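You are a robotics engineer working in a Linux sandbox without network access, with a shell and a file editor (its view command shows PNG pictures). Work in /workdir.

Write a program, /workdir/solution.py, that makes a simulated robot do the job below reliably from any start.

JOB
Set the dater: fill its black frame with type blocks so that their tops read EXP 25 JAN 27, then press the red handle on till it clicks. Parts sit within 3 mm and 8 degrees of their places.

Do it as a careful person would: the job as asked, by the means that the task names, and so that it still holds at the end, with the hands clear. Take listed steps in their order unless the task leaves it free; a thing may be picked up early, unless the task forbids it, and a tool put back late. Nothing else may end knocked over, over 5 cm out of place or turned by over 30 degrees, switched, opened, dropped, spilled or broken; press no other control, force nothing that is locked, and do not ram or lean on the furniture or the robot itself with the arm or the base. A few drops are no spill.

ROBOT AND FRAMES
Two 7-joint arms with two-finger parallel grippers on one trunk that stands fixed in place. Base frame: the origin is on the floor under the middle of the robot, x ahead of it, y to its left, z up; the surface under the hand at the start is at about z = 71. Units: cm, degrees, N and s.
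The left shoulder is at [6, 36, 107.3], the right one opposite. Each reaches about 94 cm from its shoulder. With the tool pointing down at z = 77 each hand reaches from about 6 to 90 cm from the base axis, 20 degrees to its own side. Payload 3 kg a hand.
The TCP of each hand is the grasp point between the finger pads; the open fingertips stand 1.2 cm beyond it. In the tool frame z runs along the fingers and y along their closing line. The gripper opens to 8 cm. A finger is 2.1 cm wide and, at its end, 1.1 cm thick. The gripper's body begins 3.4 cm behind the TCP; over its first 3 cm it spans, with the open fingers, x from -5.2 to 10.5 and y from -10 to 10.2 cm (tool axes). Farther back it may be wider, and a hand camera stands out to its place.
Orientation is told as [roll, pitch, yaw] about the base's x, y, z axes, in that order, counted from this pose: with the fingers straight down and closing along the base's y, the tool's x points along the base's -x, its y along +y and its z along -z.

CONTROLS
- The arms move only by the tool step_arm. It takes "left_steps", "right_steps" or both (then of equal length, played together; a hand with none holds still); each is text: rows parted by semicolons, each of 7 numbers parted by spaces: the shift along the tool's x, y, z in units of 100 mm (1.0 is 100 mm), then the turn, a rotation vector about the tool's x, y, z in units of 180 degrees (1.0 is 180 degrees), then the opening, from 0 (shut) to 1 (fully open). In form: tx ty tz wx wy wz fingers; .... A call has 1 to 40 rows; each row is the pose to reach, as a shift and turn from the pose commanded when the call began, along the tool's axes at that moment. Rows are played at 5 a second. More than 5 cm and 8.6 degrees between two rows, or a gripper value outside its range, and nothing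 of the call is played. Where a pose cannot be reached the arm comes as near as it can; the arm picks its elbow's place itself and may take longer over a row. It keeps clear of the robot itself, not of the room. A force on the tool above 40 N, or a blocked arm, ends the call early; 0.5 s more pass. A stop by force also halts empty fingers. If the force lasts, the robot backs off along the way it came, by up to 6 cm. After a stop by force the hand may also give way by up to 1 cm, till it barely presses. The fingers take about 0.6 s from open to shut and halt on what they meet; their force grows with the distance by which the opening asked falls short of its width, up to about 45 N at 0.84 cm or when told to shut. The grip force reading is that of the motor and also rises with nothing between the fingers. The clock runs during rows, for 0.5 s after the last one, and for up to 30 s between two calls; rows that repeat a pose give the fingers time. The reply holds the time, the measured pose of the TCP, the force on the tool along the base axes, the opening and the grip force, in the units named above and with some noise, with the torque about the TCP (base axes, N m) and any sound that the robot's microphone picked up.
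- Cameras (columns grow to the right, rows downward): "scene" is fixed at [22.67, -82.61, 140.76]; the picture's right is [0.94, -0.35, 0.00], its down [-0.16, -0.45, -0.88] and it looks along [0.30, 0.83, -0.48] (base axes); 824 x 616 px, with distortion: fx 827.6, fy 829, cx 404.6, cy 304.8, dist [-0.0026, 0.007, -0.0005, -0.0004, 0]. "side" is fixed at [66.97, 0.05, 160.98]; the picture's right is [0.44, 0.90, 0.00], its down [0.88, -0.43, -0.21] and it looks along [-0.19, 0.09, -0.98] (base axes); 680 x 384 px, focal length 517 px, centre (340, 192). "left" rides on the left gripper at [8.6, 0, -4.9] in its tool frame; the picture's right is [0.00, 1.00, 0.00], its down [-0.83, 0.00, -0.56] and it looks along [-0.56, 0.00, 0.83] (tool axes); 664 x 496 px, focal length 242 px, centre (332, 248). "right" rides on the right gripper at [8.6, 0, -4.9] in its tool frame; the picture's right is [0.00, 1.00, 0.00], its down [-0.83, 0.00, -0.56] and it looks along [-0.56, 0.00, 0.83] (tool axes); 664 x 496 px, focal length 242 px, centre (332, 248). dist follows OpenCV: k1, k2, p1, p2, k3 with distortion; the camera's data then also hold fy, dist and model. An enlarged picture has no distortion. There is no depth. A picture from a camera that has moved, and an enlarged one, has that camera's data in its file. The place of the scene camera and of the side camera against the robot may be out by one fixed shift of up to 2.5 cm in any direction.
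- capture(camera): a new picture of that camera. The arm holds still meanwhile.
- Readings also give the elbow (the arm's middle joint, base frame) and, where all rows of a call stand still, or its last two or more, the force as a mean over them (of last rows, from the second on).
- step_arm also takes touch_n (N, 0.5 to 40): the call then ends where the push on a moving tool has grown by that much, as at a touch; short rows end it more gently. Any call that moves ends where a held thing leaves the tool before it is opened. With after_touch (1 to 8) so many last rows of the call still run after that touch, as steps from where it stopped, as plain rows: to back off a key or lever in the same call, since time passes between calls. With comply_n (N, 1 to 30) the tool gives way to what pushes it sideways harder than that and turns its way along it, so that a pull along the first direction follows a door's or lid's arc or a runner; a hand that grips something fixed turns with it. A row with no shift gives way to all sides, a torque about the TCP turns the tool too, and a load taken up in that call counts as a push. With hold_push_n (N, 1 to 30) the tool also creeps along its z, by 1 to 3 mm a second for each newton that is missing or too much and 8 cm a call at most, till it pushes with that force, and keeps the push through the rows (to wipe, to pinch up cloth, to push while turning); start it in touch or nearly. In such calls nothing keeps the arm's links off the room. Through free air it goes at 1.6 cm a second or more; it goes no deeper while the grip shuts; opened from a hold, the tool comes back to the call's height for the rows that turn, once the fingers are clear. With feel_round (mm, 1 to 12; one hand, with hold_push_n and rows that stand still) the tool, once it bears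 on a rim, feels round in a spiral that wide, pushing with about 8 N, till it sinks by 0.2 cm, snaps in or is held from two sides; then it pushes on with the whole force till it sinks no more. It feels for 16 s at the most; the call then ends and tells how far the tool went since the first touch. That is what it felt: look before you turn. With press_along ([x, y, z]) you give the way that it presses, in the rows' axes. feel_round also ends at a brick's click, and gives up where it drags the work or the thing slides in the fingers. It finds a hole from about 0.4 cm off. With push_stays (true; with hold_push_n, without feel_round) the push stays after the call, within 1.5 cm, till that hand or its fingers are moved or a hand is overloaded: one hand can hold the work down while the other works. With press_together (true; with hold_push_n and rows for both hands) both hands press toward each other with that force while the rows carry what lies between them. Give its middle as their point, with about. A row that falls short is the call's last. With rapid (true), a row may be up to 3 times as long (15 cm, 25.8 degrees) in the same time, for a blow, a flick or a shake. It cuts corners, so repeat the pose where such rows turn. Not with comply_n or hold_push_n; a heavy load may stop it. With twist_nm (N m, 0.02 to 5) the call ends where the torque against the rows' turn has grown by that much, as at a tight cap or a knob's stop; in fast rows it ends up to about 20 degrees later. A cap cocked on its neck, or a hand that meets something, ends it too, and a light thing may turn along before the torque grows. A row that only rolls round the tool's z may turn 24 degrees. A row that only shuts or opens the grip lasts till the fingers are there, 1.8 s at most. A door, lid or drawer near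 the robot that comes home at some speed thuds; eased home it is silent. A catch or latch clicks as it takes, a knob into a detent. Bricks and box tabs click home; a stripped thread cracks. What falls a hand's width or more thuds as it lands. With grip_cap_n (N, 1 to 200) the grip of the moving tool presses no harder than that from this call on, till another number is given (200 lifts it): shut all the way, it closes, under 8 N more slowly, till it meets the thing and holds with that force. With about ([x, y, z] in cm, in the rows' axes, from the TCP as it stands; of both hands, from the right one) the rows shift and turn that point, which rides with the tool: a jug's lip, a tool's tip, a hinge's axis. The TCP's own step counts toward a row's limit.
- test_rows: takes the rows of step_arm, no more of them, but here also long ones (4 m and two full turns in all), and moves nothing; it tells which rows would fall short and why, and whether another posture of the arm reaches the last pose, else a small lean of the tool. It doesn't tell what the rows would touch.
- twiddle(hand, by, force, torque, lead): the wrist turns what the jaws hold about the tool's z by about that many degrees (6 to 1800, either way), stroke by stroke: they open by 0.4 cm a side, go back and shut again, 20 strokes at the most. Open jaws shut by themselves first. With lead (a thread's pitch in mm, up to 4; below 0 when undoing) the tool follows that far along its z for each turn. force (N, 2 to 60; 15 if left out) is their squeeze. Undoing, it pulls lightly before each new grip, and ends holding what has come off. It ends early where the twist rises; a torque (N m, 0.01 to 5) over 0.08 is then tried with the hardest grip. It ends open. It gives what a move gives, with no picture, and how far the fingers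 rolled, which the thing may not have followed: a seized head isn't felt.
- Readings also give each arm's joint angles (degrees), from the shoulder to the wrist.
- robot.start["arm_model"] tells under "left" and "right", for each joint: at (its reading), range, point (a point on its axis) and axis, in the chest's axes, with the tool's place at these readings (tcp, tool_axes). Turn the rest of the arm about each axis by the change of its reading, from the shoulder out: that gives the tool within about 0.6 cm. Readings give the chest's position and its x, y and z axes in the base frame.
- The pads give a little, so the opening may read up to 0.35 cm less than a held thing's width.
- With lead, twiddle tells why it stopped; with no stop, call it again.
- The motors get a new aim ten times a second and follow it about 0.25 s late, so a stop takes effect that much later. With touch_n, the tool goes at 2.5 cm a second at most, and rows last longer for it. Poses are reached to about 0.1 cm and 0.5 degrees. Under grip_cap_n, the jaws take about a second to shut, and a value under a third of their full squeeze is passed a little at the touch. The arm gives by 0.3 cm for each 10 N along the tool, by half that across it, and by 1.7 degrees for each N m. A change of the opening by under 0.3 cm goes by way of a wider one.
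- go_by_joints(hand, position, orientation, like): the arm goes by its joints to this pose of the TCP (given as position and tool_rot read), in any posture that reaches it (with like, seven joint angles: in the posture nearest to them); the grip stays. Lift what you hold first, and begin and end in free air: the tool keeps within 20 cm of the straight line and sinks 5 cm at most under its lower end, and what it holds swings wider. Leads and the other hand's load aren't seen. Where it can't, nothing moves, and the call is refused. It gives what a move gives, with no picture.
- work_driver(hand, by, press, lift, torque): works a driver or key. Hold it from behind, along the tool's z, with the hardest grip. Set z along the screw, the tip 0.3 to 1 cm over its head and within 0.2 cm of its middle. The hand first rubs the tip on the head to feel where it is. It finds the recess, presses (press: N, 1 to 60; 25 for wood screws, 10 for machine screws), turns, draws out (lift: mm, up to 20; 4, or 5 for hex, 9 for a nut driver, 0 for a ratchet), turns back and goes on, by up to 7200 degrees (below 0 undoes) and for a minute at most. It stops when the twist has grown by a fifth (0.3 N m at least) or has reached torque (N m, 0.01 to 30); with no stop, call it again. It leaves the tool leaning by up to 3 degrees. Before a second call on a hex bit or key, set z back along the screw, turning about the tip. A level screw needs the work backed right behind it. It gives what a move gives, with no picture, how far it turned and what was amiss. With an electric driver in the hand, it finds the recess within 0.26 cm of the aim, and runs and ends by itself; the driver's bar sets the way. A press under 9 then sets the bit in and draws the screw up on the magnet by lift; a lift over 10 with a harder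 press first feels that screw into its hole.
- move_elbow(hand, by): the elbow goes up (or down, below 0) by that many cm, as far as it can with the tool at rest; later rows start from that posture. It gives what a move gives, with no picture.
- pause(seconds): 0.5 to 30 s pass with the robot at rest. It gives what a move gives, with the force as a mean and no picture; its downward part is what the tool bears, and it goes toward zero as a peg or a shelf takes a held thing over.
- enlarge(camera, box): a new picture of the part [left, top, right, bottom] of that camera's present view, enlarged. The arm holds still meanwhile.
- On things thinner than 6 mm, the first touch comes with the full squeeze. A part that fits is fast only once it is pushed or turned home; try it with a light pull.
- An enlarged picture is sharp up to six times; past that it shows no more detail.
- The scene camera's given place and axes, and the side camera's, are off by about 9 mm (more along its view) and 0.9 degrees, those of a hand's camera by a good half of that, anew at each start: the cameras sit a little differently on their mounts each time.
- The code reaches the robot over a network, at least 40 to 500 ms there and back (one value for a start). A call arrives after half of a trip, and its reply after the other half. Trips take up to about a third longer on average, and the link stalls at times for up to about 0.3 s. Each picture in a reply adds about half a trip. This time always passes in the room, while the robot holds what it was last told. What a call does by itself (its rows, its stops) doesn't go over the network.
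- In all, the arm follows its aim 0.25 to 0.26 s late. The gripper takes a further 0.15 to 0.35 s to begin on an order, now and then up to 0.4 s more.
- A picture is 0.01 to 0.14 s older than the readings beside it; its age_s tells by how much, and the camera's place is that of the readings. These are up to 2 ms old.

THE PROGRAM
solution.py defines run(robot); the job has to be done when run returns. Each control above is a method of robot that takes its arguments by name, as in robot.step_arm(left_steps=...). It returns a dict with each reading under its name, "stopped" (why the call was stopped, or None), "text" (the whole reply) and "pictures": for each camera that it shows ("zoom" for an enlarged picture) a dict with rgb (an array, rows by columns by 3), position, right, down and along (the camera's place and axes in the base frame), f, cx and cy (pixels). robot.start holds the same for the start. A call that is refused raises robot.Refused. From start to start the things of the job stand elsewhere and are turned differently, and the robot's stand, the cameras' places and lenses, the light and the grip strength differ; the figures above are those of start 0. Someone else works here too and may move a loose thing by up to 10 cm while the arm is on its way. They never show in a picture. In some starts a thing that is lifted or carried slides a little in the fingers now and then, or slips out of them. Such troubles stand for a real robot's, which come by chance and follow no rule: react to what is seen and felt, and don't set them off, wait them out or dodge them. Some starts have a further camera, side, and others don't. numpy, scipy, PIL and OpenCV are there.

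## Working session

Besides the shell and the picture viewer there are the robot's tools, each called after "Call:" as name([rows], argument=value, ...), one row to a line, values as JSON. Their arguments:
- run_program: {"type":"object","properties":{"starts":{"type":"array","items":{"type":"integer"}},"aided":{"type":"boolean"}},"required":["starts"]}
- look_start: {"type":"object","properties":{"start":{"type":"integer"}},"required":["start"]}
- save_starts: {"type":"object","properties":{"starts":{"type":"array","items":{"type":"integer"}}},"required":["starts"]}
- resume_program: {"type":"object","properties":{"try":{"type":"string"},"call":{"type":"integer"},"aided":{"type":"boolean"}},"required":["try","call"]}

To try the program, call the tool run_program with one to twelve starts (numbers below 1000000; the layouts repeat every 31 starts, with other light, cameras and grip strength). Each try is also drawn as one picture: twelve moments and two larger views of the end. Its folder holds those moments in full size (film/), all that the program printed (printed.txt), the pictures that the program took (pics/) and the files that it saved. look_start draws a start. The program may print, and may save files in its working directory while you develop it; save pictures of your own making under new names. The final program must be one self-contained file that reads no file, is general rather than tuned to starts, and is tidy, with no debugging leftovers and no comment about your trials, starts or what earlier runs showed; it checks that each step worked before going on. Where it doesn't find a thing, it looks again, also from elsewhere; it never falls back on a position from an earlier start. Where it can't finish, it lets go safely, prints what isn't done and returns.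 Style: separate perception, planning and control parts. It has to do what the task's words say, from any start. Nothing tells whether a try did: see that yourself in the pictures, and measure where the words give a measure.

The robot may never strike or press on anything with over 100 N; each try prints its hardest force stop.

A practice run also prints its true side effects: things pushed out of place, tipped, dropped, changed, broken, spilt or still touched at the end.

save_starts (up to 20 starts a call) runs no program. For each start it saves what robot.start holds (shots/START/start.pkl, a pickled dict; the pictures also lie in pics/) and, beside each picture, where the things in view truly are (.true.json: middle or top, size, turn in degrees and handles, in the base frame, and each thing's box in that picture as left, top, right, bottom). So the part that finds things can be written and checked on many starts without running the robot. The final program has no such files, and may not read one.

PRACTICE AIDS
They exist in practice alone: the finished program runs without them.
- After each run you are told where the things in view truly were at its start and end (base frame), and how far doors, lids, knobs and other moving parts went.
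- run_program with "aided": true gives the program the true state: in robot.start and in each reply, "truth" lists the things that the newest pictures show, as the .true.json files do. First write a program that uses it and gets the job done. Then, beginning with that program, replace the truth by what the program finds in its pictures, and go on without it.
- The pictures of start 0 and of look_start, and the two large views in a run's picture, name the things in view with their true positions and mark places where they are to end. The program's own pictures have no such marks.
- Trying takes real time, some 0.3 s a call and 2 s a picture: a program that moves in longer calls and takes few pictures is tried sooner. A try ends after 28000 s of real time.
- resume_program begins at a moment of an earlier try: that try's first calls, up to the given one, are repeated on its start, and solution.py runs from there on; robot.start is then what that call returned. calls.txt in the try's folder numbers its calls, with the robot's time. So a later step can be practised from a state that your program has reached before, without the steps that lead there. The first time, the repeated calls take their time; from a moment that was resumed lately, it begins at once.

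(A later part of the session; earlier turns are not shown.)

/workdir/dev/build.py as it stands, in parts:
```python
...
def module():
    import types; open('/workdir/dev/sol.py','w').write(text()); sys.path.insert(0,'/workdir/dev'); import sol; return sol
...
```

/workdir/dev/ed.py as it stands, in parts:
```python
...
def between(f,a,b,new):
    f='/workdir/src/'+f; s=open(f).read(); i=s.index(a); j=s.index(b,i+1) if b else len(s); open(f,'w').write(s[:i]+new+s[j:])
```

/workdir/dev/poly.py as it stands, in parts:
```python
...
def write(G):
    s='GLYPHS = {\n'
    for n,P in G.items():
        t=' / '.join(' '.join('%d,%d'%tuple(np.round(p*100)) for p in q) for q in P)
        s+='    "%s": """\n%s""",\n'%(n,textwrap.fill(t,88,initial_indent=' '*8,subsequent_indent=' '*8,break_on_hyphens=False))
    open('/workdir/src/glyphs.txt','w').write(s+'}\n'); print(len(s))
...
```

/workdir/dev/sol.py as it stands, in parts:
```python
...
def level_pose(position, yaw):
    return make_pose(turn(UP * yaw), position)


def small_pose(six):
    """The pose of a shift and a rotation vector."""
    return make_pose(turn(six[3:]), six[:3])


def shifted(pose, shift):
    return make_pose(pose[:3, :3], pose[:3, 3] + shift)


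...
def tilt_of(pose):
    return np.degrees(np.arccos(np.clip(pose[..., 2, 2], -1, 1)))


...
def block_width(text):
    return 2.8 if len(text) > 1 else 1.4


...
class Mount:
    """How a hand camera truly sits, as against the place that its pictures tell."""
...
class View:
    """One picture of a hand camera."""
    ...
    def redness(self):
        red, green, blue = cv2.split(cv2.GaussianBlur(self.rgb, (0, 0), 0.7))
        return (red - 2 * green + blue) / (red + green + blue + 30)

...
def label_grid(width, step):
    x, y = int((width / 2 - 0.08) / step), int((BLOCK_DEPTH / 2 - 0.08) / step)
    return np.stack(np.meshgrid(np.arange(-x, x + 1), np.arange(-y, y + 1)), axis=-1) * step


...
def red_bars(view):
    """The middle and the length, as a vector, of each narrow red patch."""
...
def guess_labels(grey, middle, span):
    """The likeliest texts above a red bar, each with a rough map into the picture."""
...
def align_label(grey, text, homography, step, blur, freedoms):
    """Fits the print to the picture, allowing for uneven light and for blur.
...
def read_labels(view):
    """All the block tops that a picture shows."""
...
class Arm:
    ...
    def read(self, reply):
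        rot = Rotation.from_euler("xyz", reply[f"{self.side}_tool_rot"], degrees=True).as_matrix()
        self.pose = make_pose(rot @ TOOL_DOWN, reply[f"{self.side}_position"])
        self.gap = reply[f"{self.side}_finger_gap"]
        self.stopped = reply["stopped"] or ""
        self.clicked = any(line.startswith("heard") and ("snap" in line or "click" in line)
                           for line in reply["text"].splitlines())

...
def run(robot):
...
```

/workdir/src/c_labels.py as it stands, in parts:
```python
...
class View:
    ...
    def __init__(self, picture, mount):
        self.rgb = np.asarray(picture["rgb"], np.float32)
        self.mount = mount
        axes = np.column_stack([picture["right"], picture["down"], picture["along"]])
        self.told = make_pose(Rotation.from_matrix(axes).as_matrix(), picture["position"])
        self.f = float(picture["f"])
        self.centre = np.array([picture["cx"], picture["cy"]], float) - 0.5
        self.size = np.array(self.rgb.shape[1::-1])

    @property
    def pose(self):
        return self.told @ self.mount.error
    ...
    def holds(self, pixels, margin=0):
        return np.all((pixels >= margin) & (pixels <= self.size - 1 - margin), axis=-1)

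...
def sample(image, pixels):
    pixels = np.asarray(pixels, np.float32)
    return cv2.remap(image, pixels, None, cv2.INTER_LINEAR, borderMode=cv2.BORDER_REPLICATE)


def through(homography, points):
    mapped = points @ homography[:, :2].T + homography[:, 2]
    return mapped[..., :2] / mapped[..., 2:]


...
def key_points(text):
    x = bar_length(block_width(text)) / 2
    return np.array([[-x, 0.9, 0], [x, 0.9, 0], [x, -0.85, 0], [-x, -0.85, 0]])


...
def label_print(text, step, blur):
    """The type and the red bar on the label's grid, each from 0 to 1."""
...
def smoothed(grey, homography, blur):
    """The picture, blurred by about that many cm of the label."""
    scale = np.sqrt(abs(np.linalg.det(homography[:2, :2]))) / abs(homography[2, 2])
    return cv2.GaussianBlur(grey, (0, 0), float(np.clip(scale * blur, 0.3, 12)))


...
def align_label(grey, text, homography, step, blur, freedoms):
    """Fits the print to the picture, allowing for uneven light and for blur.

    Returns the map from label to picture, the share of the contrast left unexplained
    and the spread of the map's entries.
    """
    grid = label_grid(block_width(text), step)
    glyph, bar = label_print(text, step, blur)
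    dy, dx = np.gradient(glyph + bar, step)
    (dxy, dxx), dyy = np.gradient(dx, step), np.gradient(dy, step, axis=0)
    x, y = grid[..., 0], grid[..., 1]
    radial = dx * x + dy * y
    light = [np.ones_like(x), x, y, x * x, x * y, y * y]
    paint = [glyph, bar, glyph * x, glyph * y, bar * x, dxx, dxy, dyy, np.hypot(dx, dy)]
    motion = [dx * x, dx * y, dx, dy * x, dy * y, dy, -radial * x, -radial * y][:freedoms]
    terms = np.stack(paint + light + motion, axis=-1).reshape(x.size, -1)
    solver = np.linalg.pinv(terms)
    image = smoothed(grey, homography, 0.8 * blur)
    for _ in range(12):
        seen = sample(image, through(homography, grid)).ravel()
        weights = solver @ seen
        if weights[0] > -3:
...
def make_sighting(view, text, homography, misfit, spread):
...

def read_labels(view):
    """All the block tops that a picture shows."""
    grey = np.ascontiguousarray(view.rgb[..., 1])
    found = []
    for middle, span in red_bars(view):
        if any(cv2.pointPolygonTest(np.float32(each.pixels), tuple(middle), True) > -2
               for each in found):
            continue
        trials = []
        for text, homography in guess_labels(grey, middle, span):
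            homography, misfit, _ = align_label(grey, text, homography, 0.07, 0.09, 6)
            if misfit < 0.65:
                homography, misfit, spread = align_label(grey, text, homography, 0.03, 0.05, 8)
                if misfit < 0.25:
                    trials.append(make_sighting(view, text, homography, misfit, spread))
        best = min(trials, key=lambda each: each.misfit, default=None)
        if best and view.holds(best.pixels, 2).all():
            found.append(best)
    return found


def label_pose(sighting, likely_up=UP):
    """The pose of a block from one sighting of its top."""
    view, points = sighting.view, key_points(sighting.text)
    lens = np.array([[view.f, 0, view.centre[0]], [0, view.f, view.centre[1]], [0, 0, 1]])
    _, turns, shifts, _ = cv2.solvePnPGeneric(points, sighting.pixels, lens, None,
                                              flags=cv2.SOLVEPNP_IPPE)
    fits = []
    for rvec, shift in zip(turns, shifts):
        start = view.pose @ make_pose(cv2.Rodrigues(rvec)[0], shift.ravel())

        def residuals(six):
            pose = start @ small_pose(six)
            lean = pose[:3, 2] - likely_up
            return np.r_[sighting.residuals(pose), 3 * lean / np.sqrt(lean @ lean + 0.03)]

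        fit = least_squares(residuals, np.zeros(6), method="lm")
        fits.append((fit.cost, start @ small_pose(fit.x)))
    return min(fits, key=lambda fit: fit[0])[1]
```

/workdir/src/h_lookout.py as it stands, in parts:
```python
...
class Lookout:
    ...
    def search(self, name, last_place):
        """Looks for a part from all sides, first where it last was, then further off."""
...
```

```bash
cd /workdir; cut -c1-230 runs/015_start0/log.txt
```

```text
  41.4 calibrated left doubt 0.019 mount [ 0.2   0.37 -0.18] [-0.13  0.12  0.98] z [74.38 74.37 74.38 74.37 73.99 74.01 73.98 73.94]
  53.3 measure_frame#40 True [69.59 21.62 73.41 | -135.0 t0.0]
  53.3 table 70.99 frame [69.59 21.62 73.41 | -135.0 t0.0]
       1 [52.98 5.71 74.38 | -135.1 t0.1] res 42
       JUN [58.84 3.10 74.36 | -135.0 t0.5] res 27
       EXP [54.74 -1.00 74.35 | -135.1 t0.9] res 29
       3 [51.01 -4.77 74.37 | -135.0 t0.1] res 28
       2 [62.40 -5.16 73.99 | -113.5 t1.6] res 23
       2 [61.67 -11.18 74.07 | -4.1 t0.4] res 22
       JAN [74.73 5.14 74.01 | -68.6 t0.9] res 17
       7 [79.33 10.12 73.99 | -134.4 t1.3] res 15
       5 [57.21 15.59 74.02 | -50.9 t1.0] res 28
       handle [75.04 15.04 72.08 | 29.6 t4.0] res 7
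  53.3 == 2 1
  59.2   glance#43 2 seen [62.42 -5.16 74.00 | -113.6 t0.6] res 47 err[-0.1   0.03 -0.  ] yaw0.4 tilt 0
  59.2   plan final cost 0.1 fitter open 3.4 tool [62.41 -5.16 73.80 | -113.6 l0.6] grasp [ 0.   0.  -0.2] goal [71.50 23.53 74.51 | -135.0 t0.0]
  64.9   glance#46 2 seen [62.42 -5.21 73.95 | -113.2 t0.1] res 42 err[-0.08 -0.01 -0.05] yaw0.8 tilt 0
  73.1   grip 2 gap 2.10 at [62.38 -5.24 73.74 | -113.1 l0.4]
  83.1   hold#57 moved [-0.1  -0.05  0.01] [ 0.3 -0.9  0.2] [71.39 23.43 77.87 | -135.3 t1.0]  err[-0.13 -0.08 -0.13] yaw-0.2 tilt 1
  88.0    #61 {'touch_n': 4.0} [71.53, 23.61, 75.4] [0.9, -0.8, -1.2] 2.1 ['stopped in row 10 (left hand): the force on the tool changed by as much as was asked; the commanded pose now l']
  88.0   touch at [ 0.03 -0.09  1.08]
 105.9    #62 {'hold_push_n': 6, 'feel_round': 3} [71.62, 23.57, 74.7] [-11.7, -2.0, 8.5] 2.1 ['the left tool went since the first touch: [0.09, -0.02, -0.02]']
 105.9   hold#63 moved [-0.02 -0.02 -0.  ] [-0.  -0.1  0. ] [71.49 23.53 74.89 | -135.3 t1.1]  err[-0.14 -0.09 -0.11] yaw-0.3 tilt 1
 105.9   in True [ 0.01 -0.01  0.38]
 110.2   glance#66 2 seen [71.58 23.57 74.57 | -134.2 t0.3] res 40 err[-0.01  0.08 -0.03] yaw-0.2 tilt 0
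 110.2 == 5 2
 114.5   glance#70 5 seen [57.21 15.60 74.04 | -51.0 t0.5] res 47 err[0.03 0.01 0.04] yaw-0.0 tilt 0
 114.5   plan final cost 2.2 fitter open 3.4 tool [57.21 15.60 74.19 | -51.0 l0.5] grasp [0.   0.   0.15] goal [70.23 22.26 74.51 | -135.0 t0.0]
 120.5   glance#73 5 seen [57.20 15.60 73.97 | -50.9 t0.1] res 42 err[ 0.   -0.   -0.03] yaw0.1 tilt 0
 128.6   grip 5 gap 2.07 at [57.26 15.53 74.11 | -51.0 l0.2]
 137.8   hold#84 moved [-0.08 -0.03  0.02] [ 0.3 -1.2 -0. ] [70.11 22.30 77.91 | -135.0 t1.2]  err[-0.12 -0.02 -0.09] yaw0.0 tilt 0
 142.5    #88 {'touch_n': 4.0} [70.31, 22.31, 75.78] [-0.1, 0.1, -0.2] 2.07 ['stopped in row 10 (left hand): the force on the tool changed by as much as was asked; the commanded pose now l']
 142.5   touch at [-0.02 -0.01  1.1 ]
 146.0    #89 {'hold_push_n': 6, 'feel_round': 3} [70.34, 22.23, 74.72] [0.9, -1.0, 0.6] 2.07 ['the left tool went since the first touch: [-0.03, -0.09, -1.05]', 'stopped in row 5 (left hand): it sank and bears again, or is held f
 146.0   hold#90 MISSED [70.26 22.20 74.54 | -134.5 t0.6]  err[-0.15 -0.09 -0.06] yaw0.5 tilt 1
 146.0   in True [0.01 0.07 0.04]
 149.6   glance#93 5 seen [70.31 22.27 74.56 | -134.7 t0.4] res 42 err[-0.09  0.08 -0.04] yaw-0.7 tilt 0
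 149.6 == 2 4
 154.9   glance#97 2 seen [61.70 -11.23 73.98 | -4.1 t0.4] res 47 err[-0.12  0.07 -0.02] yaw-0.1 tilt 0
 154.9   plan final cost 0.1 fitter open 3.4 tool [61.69 -11.23 73.78 | -4.1 l0.4] grasp [ 0.   0.  -0.2] goal [66.69 18.72 74.51 | -135.0 t0.0]
 162.1   glance#102 2 seen [61.69 -11.22 73.99 | -4.0 t0.4] res 43 err[-0.12  0.09 -0.01] yaw-0.0 tilt 0
 170.2   grip 2 gap 2.09 at [61.60 -11.19 73.84 | -4.1 l0.7]
 182.1   hold#115 moved [-0.31 -0.04  0.08] [ 0.6 -1.8  0.2] [66.42 18.62 77.83 | -135.2 t1.6]  err[-0.12 -0.1  -0.07] yaw-0.2 tilt 0
 186.3    #119 {'touch_n': 4.0} [67.01, 18.93, 75.9] [0.3, 0.2, -0.1] 2.09 ['stopped in row 8 (left hand): the force on the tool changed by as much as was asked; the commanded pose now li']
 186.3   touch at [-0.06  0.04  1.5 ]
 190.7    #120 {'hold_push_n': 6, 'feel_round': 3} [66.84, 18.9, 74.72] [-0.3, -0.8, -0.2] 2.09 ['the left tool went since the first touch: [-0.16, -0.03, -0.76]', 'stopped in row 5 (left hand): it sank and bears again, or is held
 190.7   hold#121 moved [-0.03 -0.01  0.05] [0.2 0.1 0.5] [66.56 18.69 74.79 | -135.4 t0.8]  err[-0.16 -0.1  -0.11] yaw-0.4 tilt 1
 190.7   in True [ 0.12 -0.07  0.28]
 194.3   glance#124 2 seen [66.71 18.85 74.58 | -135.0 t0.2] res 43 err[ 0.01  0.05 -0.02] yaw-0.0 tilt 0
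 194.3 == 7 5
 198.1   glance#128 7 seen [79.35 10.12 73.94 | -134.1 t0.7] res 47 err[-0.05  0.04 -0.06] yaw-0.1 tilt 0
 198.1   plan final cost 1.1 fitter open 3.4 tool [78.93 9.69 73.74 | -134.1 l0.7] grasp [ 0.6  0.  -0.2] goal [65.42 17.45 74.51 | -135.0 t0.0]
 203.4   glance#131 7 seen [79.36 10.12 73.95 | -134.0 t0.6] res 44 err[-0.04  0.04 -0.05] yaw0.0 tilt 0
 209.9    #135 {'touch_n': 4.0} [79.0, 9.67, 74.16] [0.1, -0.8, 1.3] 3.41 ['stopped in row 18 (left hand): the force on the tool changed by as much as was asked; the commanded pose now l']
 209.9 !! Setback the fingers met something on their way down in pick
 214.2   glance#140 7 seen [79.34 10.12 73.93 | -134.1 t0.7] res 47 err[-0.06  0.04 -0.07] yaw-0.1 tilt 0
 214.2   plan final cost 1.2 fitter open 3.4 tool [78.93 9.69 73.72 | 45.9 l0.7] grasp [ 0.6 -0.  -0.2] goal [65.42 17.45 74.51 | -135.0 t0.0]
 222.1   glance#145 7 MISSED [79.34 10.12 73.93 | -134.1 t0.7] res 47 err[-0.06  0.04 -0.07] yaw-0.1 tilt 0
 225.1   glance#149 7 seen [79.37 10.16 73.91 | -133.9 t0.5] res 47 err[-0.04  0.04 -0.09] yaw0.1 tilt 0
 233.6   grip 7 gap 2.12 at [78.98 9.72 73.70 | 46.0 l0.5]
 241.9   hold#160 MISSED [65.33 17.42 77.89 | -135.0 t0.0]  err[ 0.03  0.02 -0.11] yaw0.0 tilt 1
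 247.3    #164 {'touch_n': 4.0} [65.06, 17.01, 74.7] [0.6, 0.7, 0.3] 2.12 ['stopped in row 13 (left hand): the force on the tool changed by as much as was asked; the commanded pose now l']
 247.3   touch at [-0.04  0.06  0.39]
 247.3   hold#165 MISSED [65.48 17.43 74.90 | -135.0 t0.0]  err[-0.02  0.03 -0.1 ] yaw0.0 tilt 1
 247.3   in True [-0.04  0.06  0.39]
 251.1   glance#168 7 MISSED [65.48 17.43 74.90 | -135.0 t0.0] res 0 err[ 0.08 -0.07  0.3 ] yaw0.0 tilt 0
 254.6   glance#172 7 seen [65.37 17.53 74.56 | -135.0 t0.6] res 47 err[-0.03  0.02 -0.04] yaw-0.0 tilt 0
 254.6 == EXP 0
 257.6   glance#175 EXP seen [54.71 -1.01 74.42 | -135.0 t0.2] res 47 err[-0.09  0.09  0.02] yaw0.0 tilt 0
 257.6   plan final cost 0.0 fitter open 3.4 tool [54.71 -1.01 74.22 | -135.0 l0.2] grasp [ 0.   0.  -0.2] goal [73.27 25.30 74.51 | -135.0 t0.0]
 266.9   glance#180 EXP seen [54.74 -1.02 74.37 | -135.1 t0.1] res 42 err[-0.06  0.08 -0.03] yaw-0.1 tilt 0
 274.7   grip EXP gap 2.09 at [54.77 -1.00 74.19 | -135.2 l0.2]
 286.4   hold#193 MISSED [73.24 25.36 77.87 | -134.8 t0.2]  err[ 0.04 -0.04 -0.03] yaw0.2 tilt 1
 291.6    #197 {'touch_n': 4.0} [73.29, 25.3, 74.7] [-0.1, 0.4, -0.5] 2.09 ['stopped in row 12 (left hand): the force on the tool changed by as much as was asked; the commanded pose now l']
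 291.6   touch at [-0.02  0.01  0.39]
 291.6   hold#198 MISSED [73.29 25.30 74.90 | -134.8 t0.1]  err[-0.01  0.    0.  ] yaw0.2 tilt 1
 291.6   in True [-0.02  0.01  0.39]
 295.6   glance#201 EXP seen [73.29 25.31 74.57 | -133.4 t0.3] res 41 err[-0.01  0.01 -0.03] yaw0.6 tilt 0
 295.6 == JAN 3
 300.1   glance#205 JAN seen [74.79 5.15 73.99 | -68.6 t0.4] res 48 err[-0.01  0.05 -0.01] yaw0.4 tilt 0
 300.1   plan final cost 0.0 fitter open 3.4 tool [74.79 5.15 73.79 | -68.6 l0.4] grasp [ 0.   0.  -0.2] goal [68.46 20.49 74.51 | -135.0 t0.0]
 306.7   glance#208 JAN seen [74.77 5.17 73.98 | -68.6 t0.0] res 43 err[-0.03  0.07 -0.02] yaw0.4 tilt 0
 314.9   grip JAN gap 2.11 at [74.76 5.14 73.78 | -68.3 l0.3]
 323.4   hold#219 MISSED [68.49 20.44 77.93 | -135.2 t0.3]  err[-0.02  0.04 -0.07] yaw-0.2 tilt 0
 328.0    #223 {'touch_n': 4.0} [68.52, 20.53, 75.33] [-0.4, 0.2, -0.4] 2.11 ['stopped in row 10 (left hand): the force on the tool changed by as much as was asked; the commanded pose now l']
 328.0   touch at [-0.07  0.01  1.02]
 345.7    #224 {'hold_push_n': 6, 'feel_round': 3} [68.51, 20.33, 74.69] [1.0, 6.8, 6.9] 2.11 ['the left tool went since the first touch: [-0.03, -0.17, 0.01]']
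 345.7   hold#225 MISSED [68.51 20.33 74.89 | -134.8 t0.6]  err[ 0.02  0.04 -0.01] yaw0.2 tilt 1
 345.7   in True [0.08 0.15 0.38]
 350.7   glance#228 JAN seen [68.38 20.44 74.55 | -135.1 t0.2] res 42 err[-0.02  0.04 -0.05] yaw-0.1 tilt 0
 354.5 row True [[0.09, -0.02, 0.04], [0.06, -0.03, 0.1], [0.06, -0.04, 0.08], [0.12, -0.05, 0.03], [0.08, -0.1, 0.05], [0.09, -0.1, 0.05]]
 354.5 == handle None
 357.4   glance#235 handle MISSED [75.04 15.04 72.08 | 29.6 t4.0] res 7 err[-8.32  1.59 -0.52] yaw179.6 tilt 0
 362.5   glance#238 handle seen [83.36 13.52 72.47 | 30.0 t0.8] res 24 err[ 0.06  0.   -0.13] yaw180.0 tilt 0
 362.5   plan final cost 2.1 fitter open 4.7 tool [83.35 13.50 75.67 | -60.1 l4.4] grasp [0.   0.03 3.2 ] goal [69.59 21.62 75.01 | 45.0 t0.0]
 366.9   glance#241 handle seen [83.21 13.52 72.56 | 29.8 t0.9] res 30 err[-0.07  0.01 -0.04] yaw179.8 tilt 0
 374.0   grip handle gap 2.81 at [83.24 13.50 75.77 | -60.2 l4.0]
 380.2   hold#252 moved [ 0.06 -0.03 -0.02] [-0.4 -0.8  0. ] [69.53 21.59 78.45 | 44.9 t1.0]  err[-0.09 -0.   -0.05] yaw179.9 tilt 1
 385.4    #256 {'touch_n': 4.0} [69.64, 21.57, 78.29] [-0.6, 0.0, -1.0] 2.81 ['heard: snap', 'stopped in row 13 (left hand): the force on the tool changed by as much as was asked; the commanded pose now l']
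 385.4   touch at [-0.05  0.01  0.1 ]
 385.4   on True heard True [-0.05  0.01  0.1 ]
 388.5   glance#259 handle seen [69.54 21.65 75.06 | 45.0 t1.0] res 30 err[-0.07  0.07 -0.04] yaw-180.0 tilt 0
 391.5 end calls 260 real 331 cpu 53
```

View /workdir/runs/015_start0/film.png

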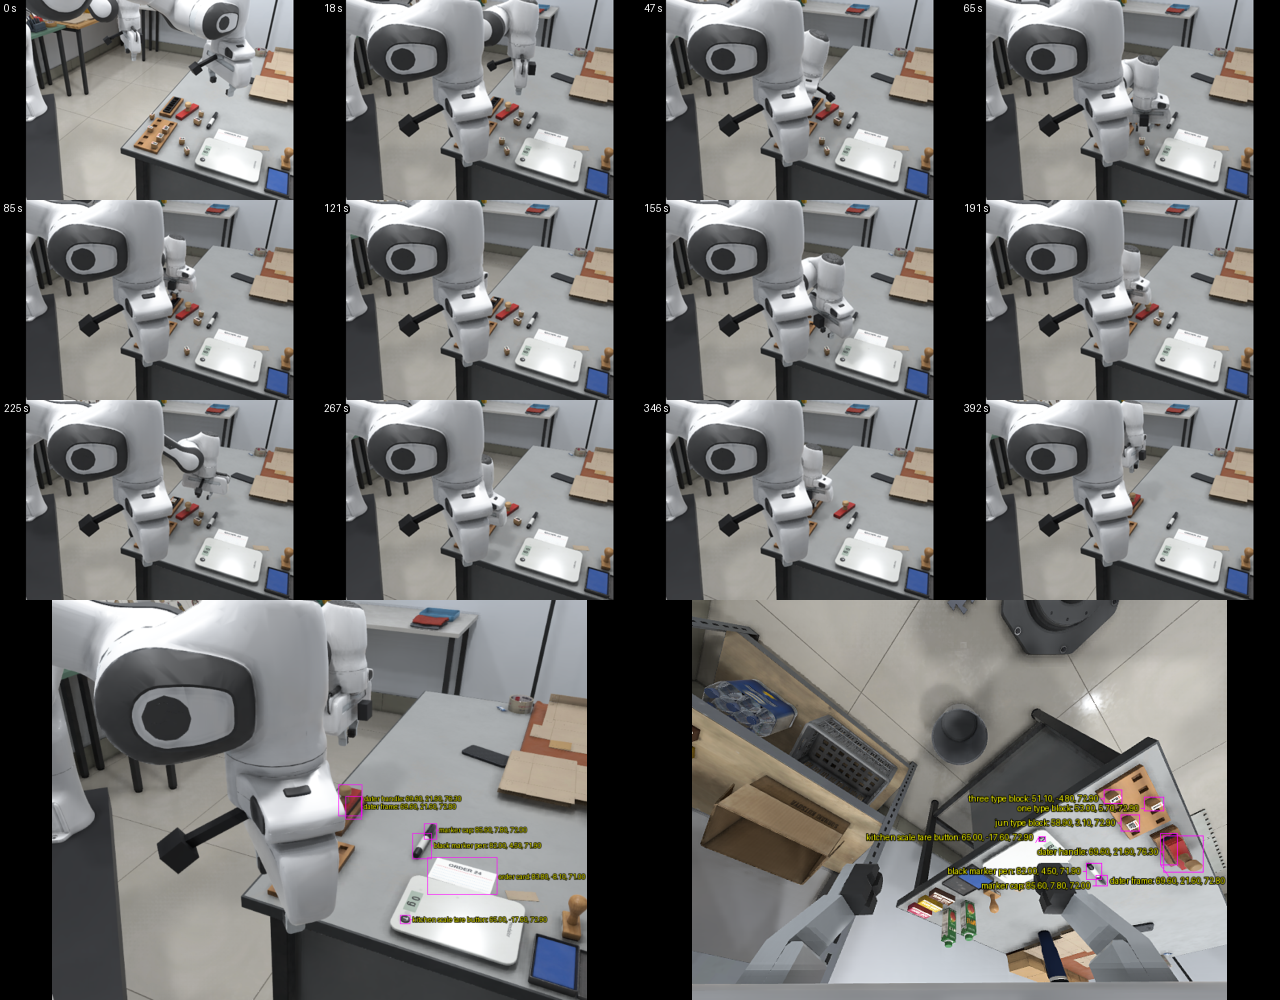

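```bash
cd /workdir; ls runs/015_start0/pics | head -8; ls runs/015_start0/pics | wc -l; grep -n "enlarge\|capture" runs/015_start0/calls.txt | sed -n '20,30p'; cat runs/015_start0/pics/$(ls runs/015_start0/pics | grep json | sed -n 30p) | head -c 900
```

```text
000_left.json
000_left.png
000_right.json
000_right.png
000_scene.json
000_scene.png
000_side.json
000_side.png
128
40:40 53.5 s enlarge
43:43 59.3 s enlarge
46:46 65.0 s enlarge
57:57 83.3 s enlarge
63:63 106.0 s enlarge
66:66 110.3 s enlarge
70:70 114.6 s enlarge
73:73 120.6 s enlarge
84:84 137.9 s enlarge
90:90 146.1 s enlarge
93:93 149.8 s enlarge
{"position": [64.09, 19.68, 86.47], "right": [0.5017, -0.8651, -0.0028], "down": [-0.718, -0.4182, 0.5565], "along": [-0.4825, -0.2772, -0.8309], "f": 824.0, "cx": 347.3, "cy": 282.0, "age_s": 0.048}
```

```bash
cd /workdir; ls runs/015_start0/pics | grep png | tr '\n' ' '; cat > dev/pics.py <<'E'
import sys,json,glob,os; import numpy as np, cv2
def path(run,n):
    d=glob.glob(f'/workdir/runs/{run}*')[0] if not os.path.isdir(f'/workdir/runs/{run}') else f'/workdir/runs/{run}'
    calls=[int(l.split()[0]) for l in open(d+'/calls.txt') if l.split()[-1] in('enlarge','capture')]
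    fs=[f for f in sorted(glob.glob(d+'/pics/*.png')) if not os.path.basename(f).startswith('000')]
    byn=[f for f in fs if int(os.path.basename(f).split('_')[0])==n]
    return fs[calls.index(n)] if int(os.path.basename(fs[-1]).split('_')[0])<=len(calls)+1 else byn[0]
def load(run,n):
    f=path(run,n); p=json.load(open(f[:-4]+'.json')); p['rgb']=cv2.imread(f)[:,:,::-1]; return p
def mount(S,run,side='left'):
    import re
    l=[l for l in open(f'/workdir/runs/{run}/log.txt') if 'calibrated '+side in l][0]
    v=np.array(' '.join(re.findall(r'\[(.*?)\]',l)[:2]).split(),float); m=S.Mount(); m.error=S.small_pose(v); return m
if __name__=='__main__':
    ims=[]; run=None
    for a in sys.argv[1:]:
        if 'start' in a: run=a; continue
        im=cv2.resize(cv2.imread(path(run,int(a))),(400,300),interpolation=cv2.INTER_AREA); cv2.putText(im,run[4:]+' #'+a,(4,16),0,.5,(0,255,255),1); ims.append(im)
    w=min(4,len(ims)); ims+=[ims[0]*0]*(-len(ims)%w)
    cv2.imwrite('/workdir/dev/t1.png',np.vstack([np.hstack(ims[i:i+w]) for i in range(0,len(ims),w)]))
E
python3 dev/pics.py 015_start0 57 84 90 160 193 219 145 168
```

```text
000_left.png 000_right.png 000_scene.png 000_side.png 006_left.png 007_zoom.png 008_zoom.png 009_zoom.png 010_zoom.png 014_left.png 015_zoom.png 016_zoom.png 017_zoom.png 018_zoom.png 022_left.png 023_zoom.png 024_zoom.png 025_zoom.png 026_zoom.png 030_zoom.png 033_zoom.png 037_zoom.png 041_zoom.png 048_zoom.png 052_zoom.png 056_zoom.png 069_zoom.png 077_zoom.png 080_zoom.png 085_zoom.png 089_zoom.png 102_zoom.png 109_zoom.png 112_zoom.png 117_zoom.png 122_zoom.png 137_zoom.png 144_zoom.png 147_zoom.png 151_zoom.png 155_zoom.png 165_zoom.png 170_zoom.png 175_zoom.png 187_zoom.png 192_zoom.png 195_zoom.png 200_zoom.png 203_zoom.png 209_zoom.png 223_zoom.png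 228_zoom.png 231_zoom.png 236_zoom.png 239_zoom.png 251_zoom.png 258_zoom.png 261_zoom.png 265_zoom.png 268_zoom.png 271_zoom.png 275_zoom.png 286_zoom.png 294_zoom.png Traceback (most recent call last):
  File "/workdir/dev/pics.py", line 18, in <module>
    im=cv2.resize(cv2.imread(path(run,int(a))),(400,300),interpolation=cv2.INTER_AREA); cv2.putText(im,run[4:]+' #'+a,(4,16),0,.5,(0,255,255),1); ims.append(im)
                             ~~~~^^^^^^^^^^^^
  File "/workdir/dev/pics.py", line 7, in path
    return fs[calls.index(n)] if int(os.path.basename(fs[-1]).split('_')[0])<=len(calls)+1 else byn[0]
                                                                                                ~~~^^^
IndexError: list index out of range
```

```bash
cd /workdir; python3 - <<'E'
s=open('dev/pics.py').read()
i=s.index('    byn='); j=s.index('def load')
open('dev/pics.py','w').write(s[:i]+'    return fs[calls.index(n)]\n'+s[j:])
E
python3 dev/pics.py 015_start0 57 84 90 160 193 219 145 168 && echo ok
```

```text
ok
```

View /workdir/dev/t1.png

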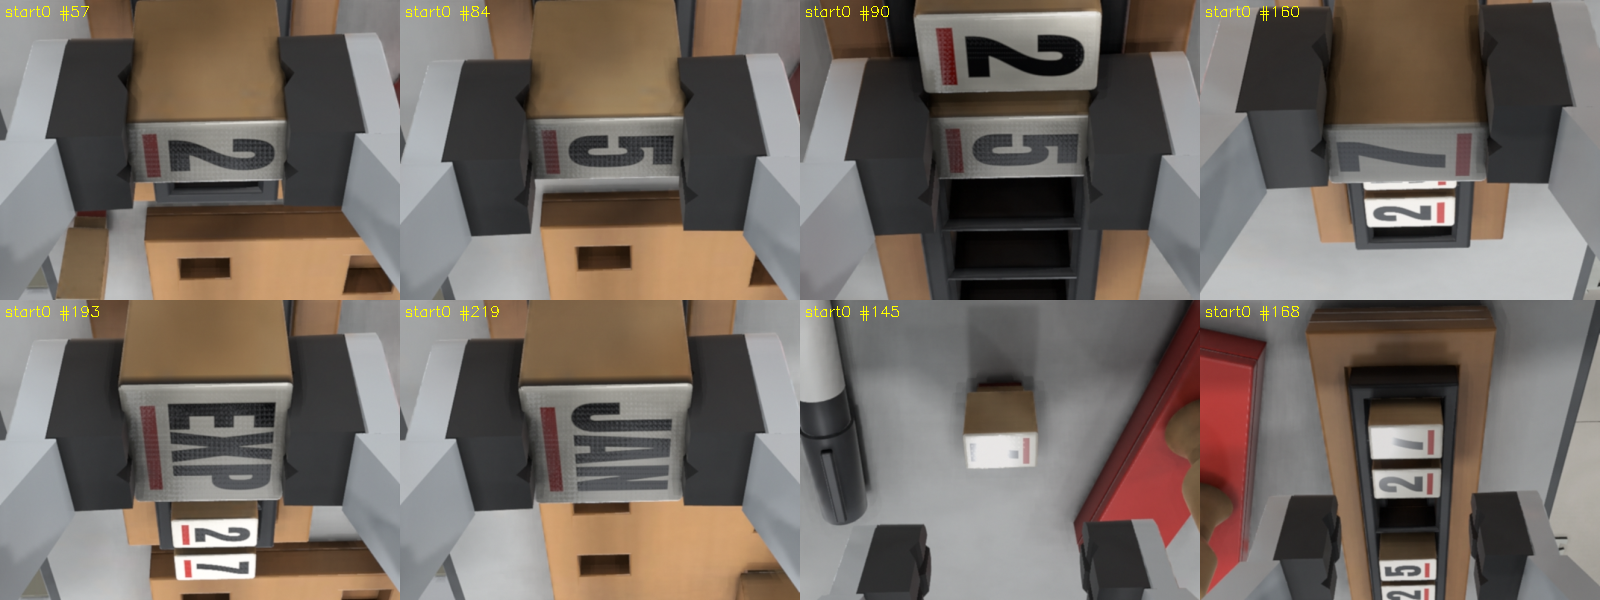

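```bash
cd /workdir; cat > dev/t_why.py <<'E'
import sys,pickle,time; sys.path.insert(0,'/workdir/dev'); import build; S=build.module(); import numpy as np, cv2, pics
np.set_printoptions(precision=2,suppress=True)
run=sys.argv[1]
for n in map(int,sys.argv[2:]):
    v=S.View(pics.load(run,n),pics.mount(S,run)); grey=np.ascontiguousarray(v.rgb[...,1]); print('#',n,[s.text for s in S.read_labels(v)],'median',np.median(v.redness()).round(3))
    for m,sp in S.red_bars(v):
        out=[]
        for text,H in S.guess_labels(grey,m,sp):
            H,a,_=S.align_label(grey,text,H,.07,.09,6); b=np.nan
            if a<.65: H,b,_=S.align_label(grey,text,H,.03,.05,8)
            out.append('%s %.2f %.2f'%(text,a,b))
        print('    bar',m.round(),np.linalg.norm(sp).round(),'red %.2f'%v.redness()[int(m[1]),int(m[0])],out)
E
python3 dev/t_why.py 015_start0 90 160 193 219 168
```

```text
# 90 ['2'] median 0.004
    bar [244.  92.] 93.0 red 0.34 ['2 0.15 0.12', '3 0.53 0.61', '7 0.62 0.83']
    bar [259. 250.] 73.0 red 0.14 ['1 inf nan']
    bar [249. 234.] 6.0 red 0.13 []
    bar [536.  84.] 11.0 red 0.08 []
    bar [366. 466.] 5.0 red 0.07 []
# 160 ['2'] median 0.0
    bar [399. 351.] 32.0 red 0.24 ['2 0.16 0.09', '3 0.74 nan', '7 0.94 nan']
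    bar [436. 236.] 25.0 red 0.13 []
    bar [401. 303.] 11.0 red 0.23 []
    bar [431. 254.] 12.0 red 0.12 []
    bar [437. 255.] 68.0 red 0.11 ['7 0.41 0.64', 'JUN 0.98 nan', 'JAN 0.95 nan']
    bar [401. 303.] 13.0 red 0.23 []
    bar [399. 351.] 29.0 red 0.24 ['2 0.26 0.09', '7 0.96 nan', '3 0.77 nan']
    bar [401. 302.] 7.0 red 0.23 []
# 193 ['2'] median -0.0
    bar [252. 242.] 136.0 red 0.17 ['JUN 0.76 nan', 'JAN 0.69 nan', 'EXP 0.42 0.26']
    bar [308. 388.] 31.0 red 0.28 ['2 0.34 0.08', '1 0.94 nan', '7 0.83 nan']
    bar [312. 444.] 28.0 red 0.33 ['7 0.34 0.49', '1 0.71 nan', '2 0.56 0.94']
# 219 [] median 0.0
    bar [252. 244.] 138.0 red 0.17 ['JUN 0.69 nan', 'JAN 0.67 nan', 'EXP 0.69 nan']
    bar [255. 210.] 6.0 red 0.23 []
# 168 ['2', '5'] median 0.004
    bar [383. 235.] 37.0 red 0.17 []
    bar [381. 304.] 32.0 red 0.20 ['2 0.28 0.11', '3 0.83 nan', '7 0.99 nan']
    bar [377. 446.] 22.0 red 0.26 ['3 0.55 0.68', '5 0.17 0.09', '7 0.62 0.85']
    bar [376. 487.] 18.0 red 0.25 ['2 0.48 0.51', '7 1.10 nan', '3 0.60 0.64']
    bar [357. 335.] 10.0 red 0.07 []
    bar [377. 446.] 19.0 red 0.26 ['5 0.28 0.09', '3 0.55 0.68', '2 1.25 nan']
```

```bash
cd /workdir; python3 - <<'E'
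import sys; sys.path.insert(0,'dev'); from ed import *
between('c_labels.py','def read_labels(view):','def label_pose(','''def fit_label(view, text, homography, tolerance):
    """The sighting of this text, from a rough map into the picture, or None."""
    homography, misfit, _ = align_label(view.grey, text, homography, 0.07, 0.09, 6)
    if misfit < 0.65:
        homography, misfit, spread = align_label(view.grey, text, homography, 0.03, 0.05, 8)
        if misfit < tolerance and view.holds(through(homography, key_points(text)[:, :2]), 2).all():
            return make_sighting(view, text, homography, misfit, spread)
    return None


def read_labels(view):
    """All the block tops that a picture shows."""
    found = []
    for middle, span in red_bars(view):
        if all(cv2.pointPolygonTest(np.float32(each.pixels), tuple(middle), True) < -2
               for each in found):
            trials = [fit_label(view, text, homography, 0.25)
                      for text, homography in guess_labels(view.grey, middle, span)]
            found += sorted(filter(None, trials), key=lambda each: each.misfit)[:1]
    return found


def follow_label(view, text, pose):
    """The sighting of a block that is expected close to this pose, or None."""
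    step, slack = 0.05, 24
    homography = view.lens @ (np.linalg.inv(view.pose) @ pose)[:3, [0, 1, 3]]
    printed = -sum(label_print(text, step, 0.07))
    x, y = (np.arange(-(count // 2) - slack, count // 2 + slack + 1) for count in printed.shape[::-1])
    around = through(homography, np.stack(np.meshgrid(x, y), axis=-1) * step)
    scores = cv2.matchTemplate(sample(smoothed(view.grey, homography, 0.05), around), printed,
                               cv2.TM_CCOEFF_NORMED)
    y, x = (np.array(np.unravel_index(scores.argmax(), scores.shape)) - slack) * step
    return fit_label(view, text, homography @ [[1, 0, x], [0, 1, y], [0, 0, 1]], 0.38)


''')
sub('c_labels.py','''    lens = np.array([[view.f, 0, view.centre[0]], [0, view.f, view.centre[1]], [0, 0, 1]])
    _, turns, shifts, _ = cv2.solvePnPGeneric(points, sighting.pixels, lens, None,''','''    _, turns, shifts, _ = cv2.solvePnPGeneric(points, sighting.pixels, view.lens, None,''')
sub('c_labels.py','''        self.size = np.array(self.rgb.shape[1::-1])
''','''        self.size = np.array(self.rgb.shape[1::-1])
        self.lens = np.array([[self.f, 0, self.centre[0]], [0, self.f, self.centre[1]], [0, 0, 1]])
        self.grey = np.ascontiguousarray(self.rgb[..., 1])
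''')
E
cat > dev/t_follow.py <<'E'
import sys,pickle,time,re; sys.path.insert(0,'/workdir/dev'); import build; S=build.module(); import numpy as np, cv2, pics
np.set_printoptions(precision=2,suppress=True)
for run in sys.argv[1:]:
  name=None
  for l in open(f'/workdir/runs/{run}/log.txt'):
    if '==' in l: name=l.split()[2]
    m=re.search(r'(hold|glance)#(\d+).*?\[([-\d.]+) ([-\d.]+) ([-\d.]+) \| ([-\d.]+) t',l)
    if not m or name=='handle' or (m[1]=='glance' and 'MISSED' not in l): continue
    v=S.View(pics.load(run,int(m[2])),pics.mount(S,run)); P=S.level_pose([float(m[i]) for i in (3,4,5)],float(m[6])); out=[]
    for d in ((0,0,0),(.4,.3,-.3),(-.3,-.2,.5)):
        s=S.follow_label(v,name,S.shifted(P,np.array(d)))
        out.append('none' if s is None else '%.2f %s t%.1f'%(s.misfit,S.label_pose(s)[:3,3]-P[:3,3],S.tilt_of(S.label_pose(s))))
    print(m[1],m[2],name,'MISSED' in l,out)
E
python3 dev/t_follow.py 015_start0
```

```text
hold 57 2 False ['0.22 [ 0. -0.  0.] t1.0', '0.22 [ 0. -0.  0.] t1.0', 'none']
hold 63 2 False ['0.25 [-0.   -0.01  0.  ] t1.0', '0.25 [-0.   -0.01  0.  ] t1.1', 'none']
hold 84 5 False ['0.22 [ 0.01 -0.    0.  ] t1.3', '0.22 [ 0.01 -0.    0.  ] t1.3', 'none']
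hold 90 5 True ['0.28 [0.01 0.01 0.04] t0.5', 'none', 'none']
hold 115 2 False ['0.23 [ 0.   -0.01  0.  ] t1.7', '0.23 [ 0.   -0.01  0.  ] t1.7', '0.23 [ 0.   -0.01  0.  ] t1.7']
hold 121 2 False ['0.22 [ 0.   -0.01 -0.  ] t0.8', '0.22 [ 0. -0. -0.] t0.8', 'none']
glance 145 7 True ['none', 'none', 'none']
hold 160 7 True ['none', 'none', 'none']
hold 165 7 True ['none', 'none', 'none']
glance 168 7 True ['none', 'none', 'none']
hold 193 EXP True ['0.26 [-0.09 -0.01 -0.04] t0.3', '0.26 [-0.09 -0.01 -0.04] t0.3', 'none']
hold 198 EXP True ['0.29 [-0.08 -0.04 -0.06] t0.3', '0.29 [-0.08 -0.04 -0.06] t0.3', 'none']
hold 219 JAN True ['none', '0.34 [-0.07 -0.02 -0.03] t0.6', 'none']
hold 225 JAN True ['0.33 [-0.12 -0.04 -0.06] t0.3', '0.33 [-0.12 -0.04 -0.06] t0.3', 'none']
```

```bash
cd /workdir; cat > dev/t_res.py <<'E'
import sys,pickle,time,re; sys.path.insert(0,'/workdir/dev'); import build; S=build.module(); import numpy as np, cv2, pics
run='015_start0'; ims=[]
for n,name,P in ((57,'2',[71.39,23.43,77.87,-135.3]),(160,'7',[65.33,17.42,77.89,-135]),(193,'EXP',[73.24,25.36,77.87,-134.8]),(219,'JAN',[68.49,20.44,77.93,-135.2]),(168,'7',[65.37,17.53,74.56,-135]),(145,'7',[79.34,10.12,73.93,-134.1])):
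    v=S.View(pics.load(run,n),pics.mount(S,run)); T=S.level_pose(P[:3],P[3]); H=v.lens@(np.linalg.inv(v.pose)@T)[:3,[0,1,3]]
    g=np.stack(np.meshgrid(np.arange(-160,160),np.arange(130,-130,-1)),-1)*.01
    a=S.sample(v.rgb,S.through(H,g)); b=a.copy()
    gr=S.label_grid(S.block_width(name),.01); pr=sum(S.label_print(name,.01,.01))[::-1]; h,w=pr.shape
    e=np.abs(pr-.5)<.3; e[[0,-1]]=True; e[:,[0,-1]]=True; b[130-h//2:130-h//2+h,160-w//2:160-w//2+w][e]=(0,255,0)
    ims.append(np.uint8(b))
cv2.imwrite('dev/t1.png',cv2.resize(np.vstack([np.hstack(ims[:3]),np.hstack(ims[3:])]),None,fx=1.4,fy=1.4)[:,:,::-1])
E
python3 dev/t_res.py && echo ok
```

```text
ok
```

View /workdir/dev/t1.png

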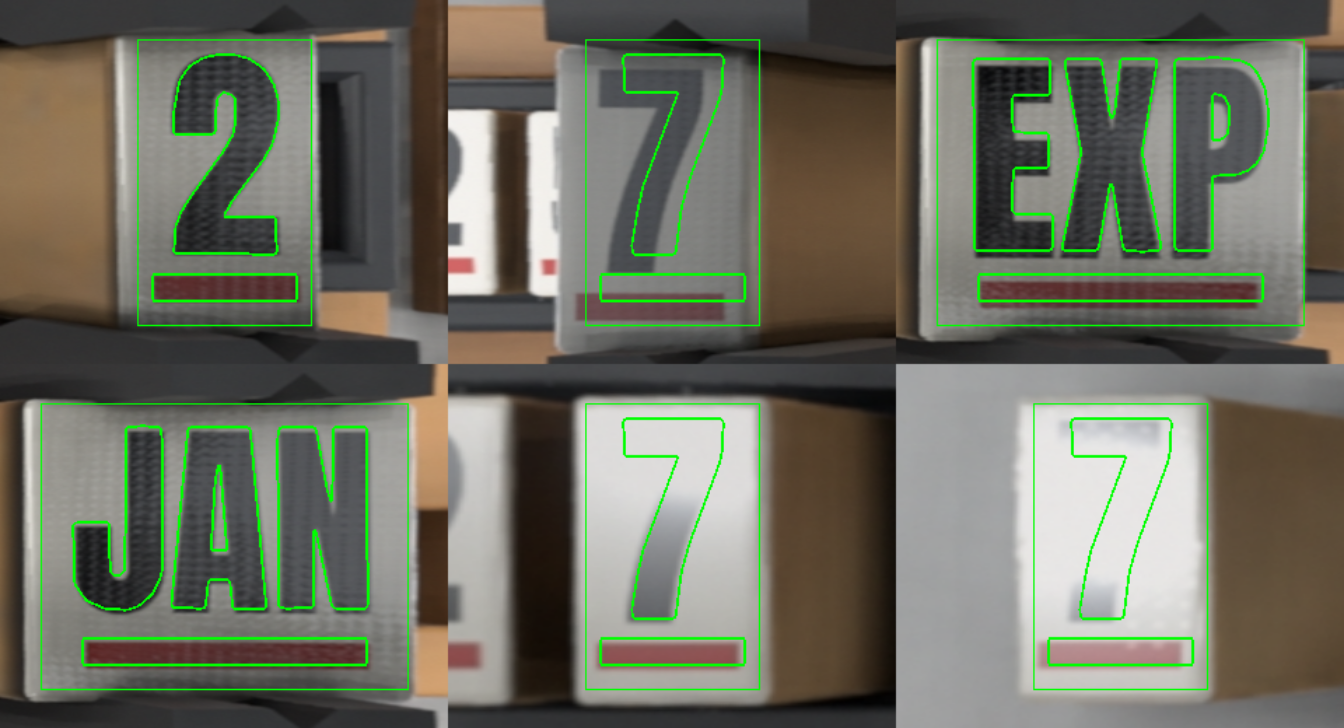

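```bash
cd /workdir; python3 - <<'E'
import sys; sys.path.insert(0,'dev'); from ed import *
sub('c_labels.py','''    light = [np.ones_like(x), x, y, x * x, x * y, y * y]
''','''    rims = [np.exp((side - side.max()) / 0.08) for side in (x, -x, y, -y)]
    light = [np.ones_like(x), x, y, x * x, x * y, y * y] + rims
''')
sub('c_labels.py','allowing for uneven light and for blur.','allowing for uneven light, shaded rims and blur.')
E
python3 dev/t_follow.py 015_start0; cat dev/t_labels.py | head -30
```

```text
hold 57 2 False ['0.12 [0.04 0.03 0.03] t0.6', '0.12 [0.04 0.03 0.03] t0.6', 'none']
hold 63 2 False ['0.12 [0.03 0.03 0.03] t0.8', '0.12 [0.03 0.03 0.03] t0.8', 'none']
hold 84 5 False ['0.12 [0.01 0.01 0.01] t0.4', '0.12 [0.01 0.01 0.01] t0.4', 'none']
hold 90 5 True ['0.15 [0.   0.02 0.04] t0.4', 'none', 'none']
hold 115 2 False ['0.11 [0.05 0.04 0.04] t0.9', '0.11 [0.05 0.04 0.04] t0.9', '0.11 [0.05 0.04 0.04] t0.9']
hold 121 2 False ['0.11 [0.05 0.04 0.04] t0.7', '0.11 [0.05 0.04 0.04] t0.7', 'none']
glance 145 7 True ['none', 'none', 'none']
hold 160 7 True ['none', 'none', 'none']
hold 165 7 True ['0.32 [-0.1   0.02  0.1 ] t0.6', '0.32 [-0.1   0.01  0.1 ] t0.6', '0.31 [-0.1   0.02  0.1 ] t0.6']
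glance 168 7 True ['none', 'none', 'none']
hold 193 EXP True ['0.23 [-0.06  0.01 -0.02] t0.4', '0.23 [-0.06  0.01 -0.02] t0.4', 'none']
hold 198 EXP True ['0.24 [-0.05 -0.01 -0.03] t0.5', '0.24 [-0.05 -0.01 -0.03] t0.5', 'none']
hold 219 JAN True ['0.28 [0.01 0.04 0.03] t0.1', '0.28 [0.01 0.04 0.03] t0.1', 'none']
hold 225 JAN True ['0.28 [-0.05  0.02 -0.  ] t0.7', '0.28 [-0.05  0.02 -0.  ] t0.7', 'none']
import sys,pickle,time; sys.path.insert(0,'/workdir/dev'); import build; S=build.module(); import numpy as np
N={'exp':'EXP','two':'2','five':'5','jan':'JAN','seven':'7','one':'1','jun':'JUN','three':'3'}
ALL={}
for s in map(int,sys.argv[1:]):
    L,th=pickle.load(open(f'/workdir/runs/014_start{s}/log.pkl','rb'))
    B=[(N[t['name'].split()[0]],np.array(t['centre'])+[0,0,1.5],t['yaw']) for t in th if 'block' in t['name']]
    m=S.Mount(); t0=time.time(); cnt=np.zeros(len(B),int); exp=cnt*0; bad=[]; mis=[]; miss=[]; ALL[s]=[]
    for k,(n,p,T,_) in enumerate(L):
        if n=='wide': continue
        v=S.View(p,m); got=set()
        for g in S.read_labels(v):
            c=v.on_plane(g.pixels.mean(0),74.2); i=np.argmin([np.linalg.norm((b[1]-c)[:2]) for b in B])
            if B[i][0]!=g.text or np.linalg.norm((B[i][1]-c)[:2])>2: bad.append((k,g.text,B[i][0],round(g.misfit,2),round(g.resolution)))
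            else: cnt[i]+=n=='survey'; mis.append(g.misfit); got.add(i); ALL[s].append((k,n,i,g))
        for i,b in enumerate(B):
            if i not in got and v.holds(v.project(S.place_points(S.level_pose(b[1],b[2]),S.key_points(b[0])*1.6)),10).all(): miss.append((k,n[:4],b[0]))
    print(s,'t %.1f'%(time.time()-t0),cnt,'misfit',np.round(np.percentile(mis,[10,50,90,100]),2),'bad',bad,'miss',miss)
    pickle.dump((ALL[s],B),open(f'/workdir/dev/sight{s}.pkl','wb'))
```

```bash
cd /workdir; python3 - <<'E'
import sys; sys.path.insert(0,'dev'); from ed import *
sub('c_labels.py','''    rims = [np.exp((side - side.max()) / 0.08) for side in (x, -x, y, -y)]
''','''    rims = [np.exp((side - side.max()) / 0.08) * along ** power
            for side, along in ((x, y), (-x, y), (y, x), (-y, x)) for power in range(3)]
''')
sub('c_labels.py','step, slack = 0.05, 24','step, slack = 0.05, 34')
E
python3 dev/t_follow.py 015_start0; (python3 dev/t_labels.py 0 2 7 9 & python3 dev/t_labels.py 10 11 15 20; wait) | cut -c1-330
```

```text
hold 57 2 False ['0.11 [0.02 0.01 0.02] t1.1', '0.11 [0.02 0.01 0.02] t1.1', 'none']
hold 63 2 False ['0.11 [0.02 0.02 0.02] t1.2', '0.11 [0.02 0.02 0.02] t1.2', 'none']
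hold 84 5 False ['0.10 [0. 0. 0.] t0.3', '0.10 [0. 0. 0.] t0.3', 'none']
hold 90 5 True ['none', 'none', 'none']
hold 115 2 False ['0.10 [0.04 0.03 0.03] t1.0', '0.10 [0.04 0.03 0.03] t1.0', '0.10 [0.04 0.03 0.03] t1.0']
hold 121 2 False ['0.10 [0.04 0.04 0.04] t0.8', '0.10 [0.04 0.04 0.04] t0.8', 'none']
glance 145 7 True ['none', 'none', 'none']
hold 160 7 True ['0.14 [-0.1   0.08  0.1 ] t0.7', '0.14 [-0.1   0.08  0.1 ] t0.7', 'none']
hold 165 7 True ['0.12 [-0.08  0.03  0.08] t0.9', '0.12 [-0.08  0.03  0.08] t0.9', '0.12 [-0.08  0.03  0.08] t0.9']
glance 168 7 True ['none', 'none', 'none']
hold 193 EXP True ['0.13 [-0.09 -0.01 -0.04] t0.5', '0.13 [-0.09 -0.01 -0.04] t0.5', 'none']
hold 198 EXP True ['0.15 [-0.08 -0.04 -0.06] t0.5', '0.15 [-0.08 -0.04 -0.06] t0.5', 'none']
hold 219 JAN True ['0.16 [-0.06 -0.02 -0.03] t0.2', '0.16 [-0.06 -0.02 -0.03] t0.2', 'none']
hold 225 JAN True ['0.15 [-0.11 -0.03 -0.05] t0.7', '0.15 [-0.11 -0.03 -0.05] t0.7', 'none']
10 t 54.3 [2 2 2 2 2 4 3 2 5] misfit [0.03 0.05 0.09 0.17] bad [] miss [(16, 'cali', '2'), (16, 'cali', '5')]
11 t 52.5 [3 4 2 2 3 2 2 3 2] misfit [0.04 0.05 0.08 0.12] bad [] miss [(21, 'hand', '5')]
15 t 46.5 [2 2 3 2 1 3 2 1 1] misfit [0.04 0.06 0.09 0.18] bad [] miss []
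20 t 47.1 [2 6 3 3 5 2 4 2 2] misfit [0.04 0.05 0.08 0.13] bad [] miss []
0 t 62.5 [2 4 2 3 3 2 0 2 3] misfit [0.04 0.05 0.08 0.18] bad [] miss [(4, 'surv', '1'), (21, 'hand', '7')]
2 t 67.2 [2 2 3 2 6 3 2 3 2] misfit [0.04 0.05 0.09 0.11] bad [] miss []
7 t 42.9 [3 3 2 2 1 3 1 1 1] misfit [0.04 0.05 0.08 0.17] bad [] miss []
9 t 34.8 [3 3 0 2 1 2 1 1 1] misfit [0.04 0.06 0.08 0.15] bad [] miss []
```

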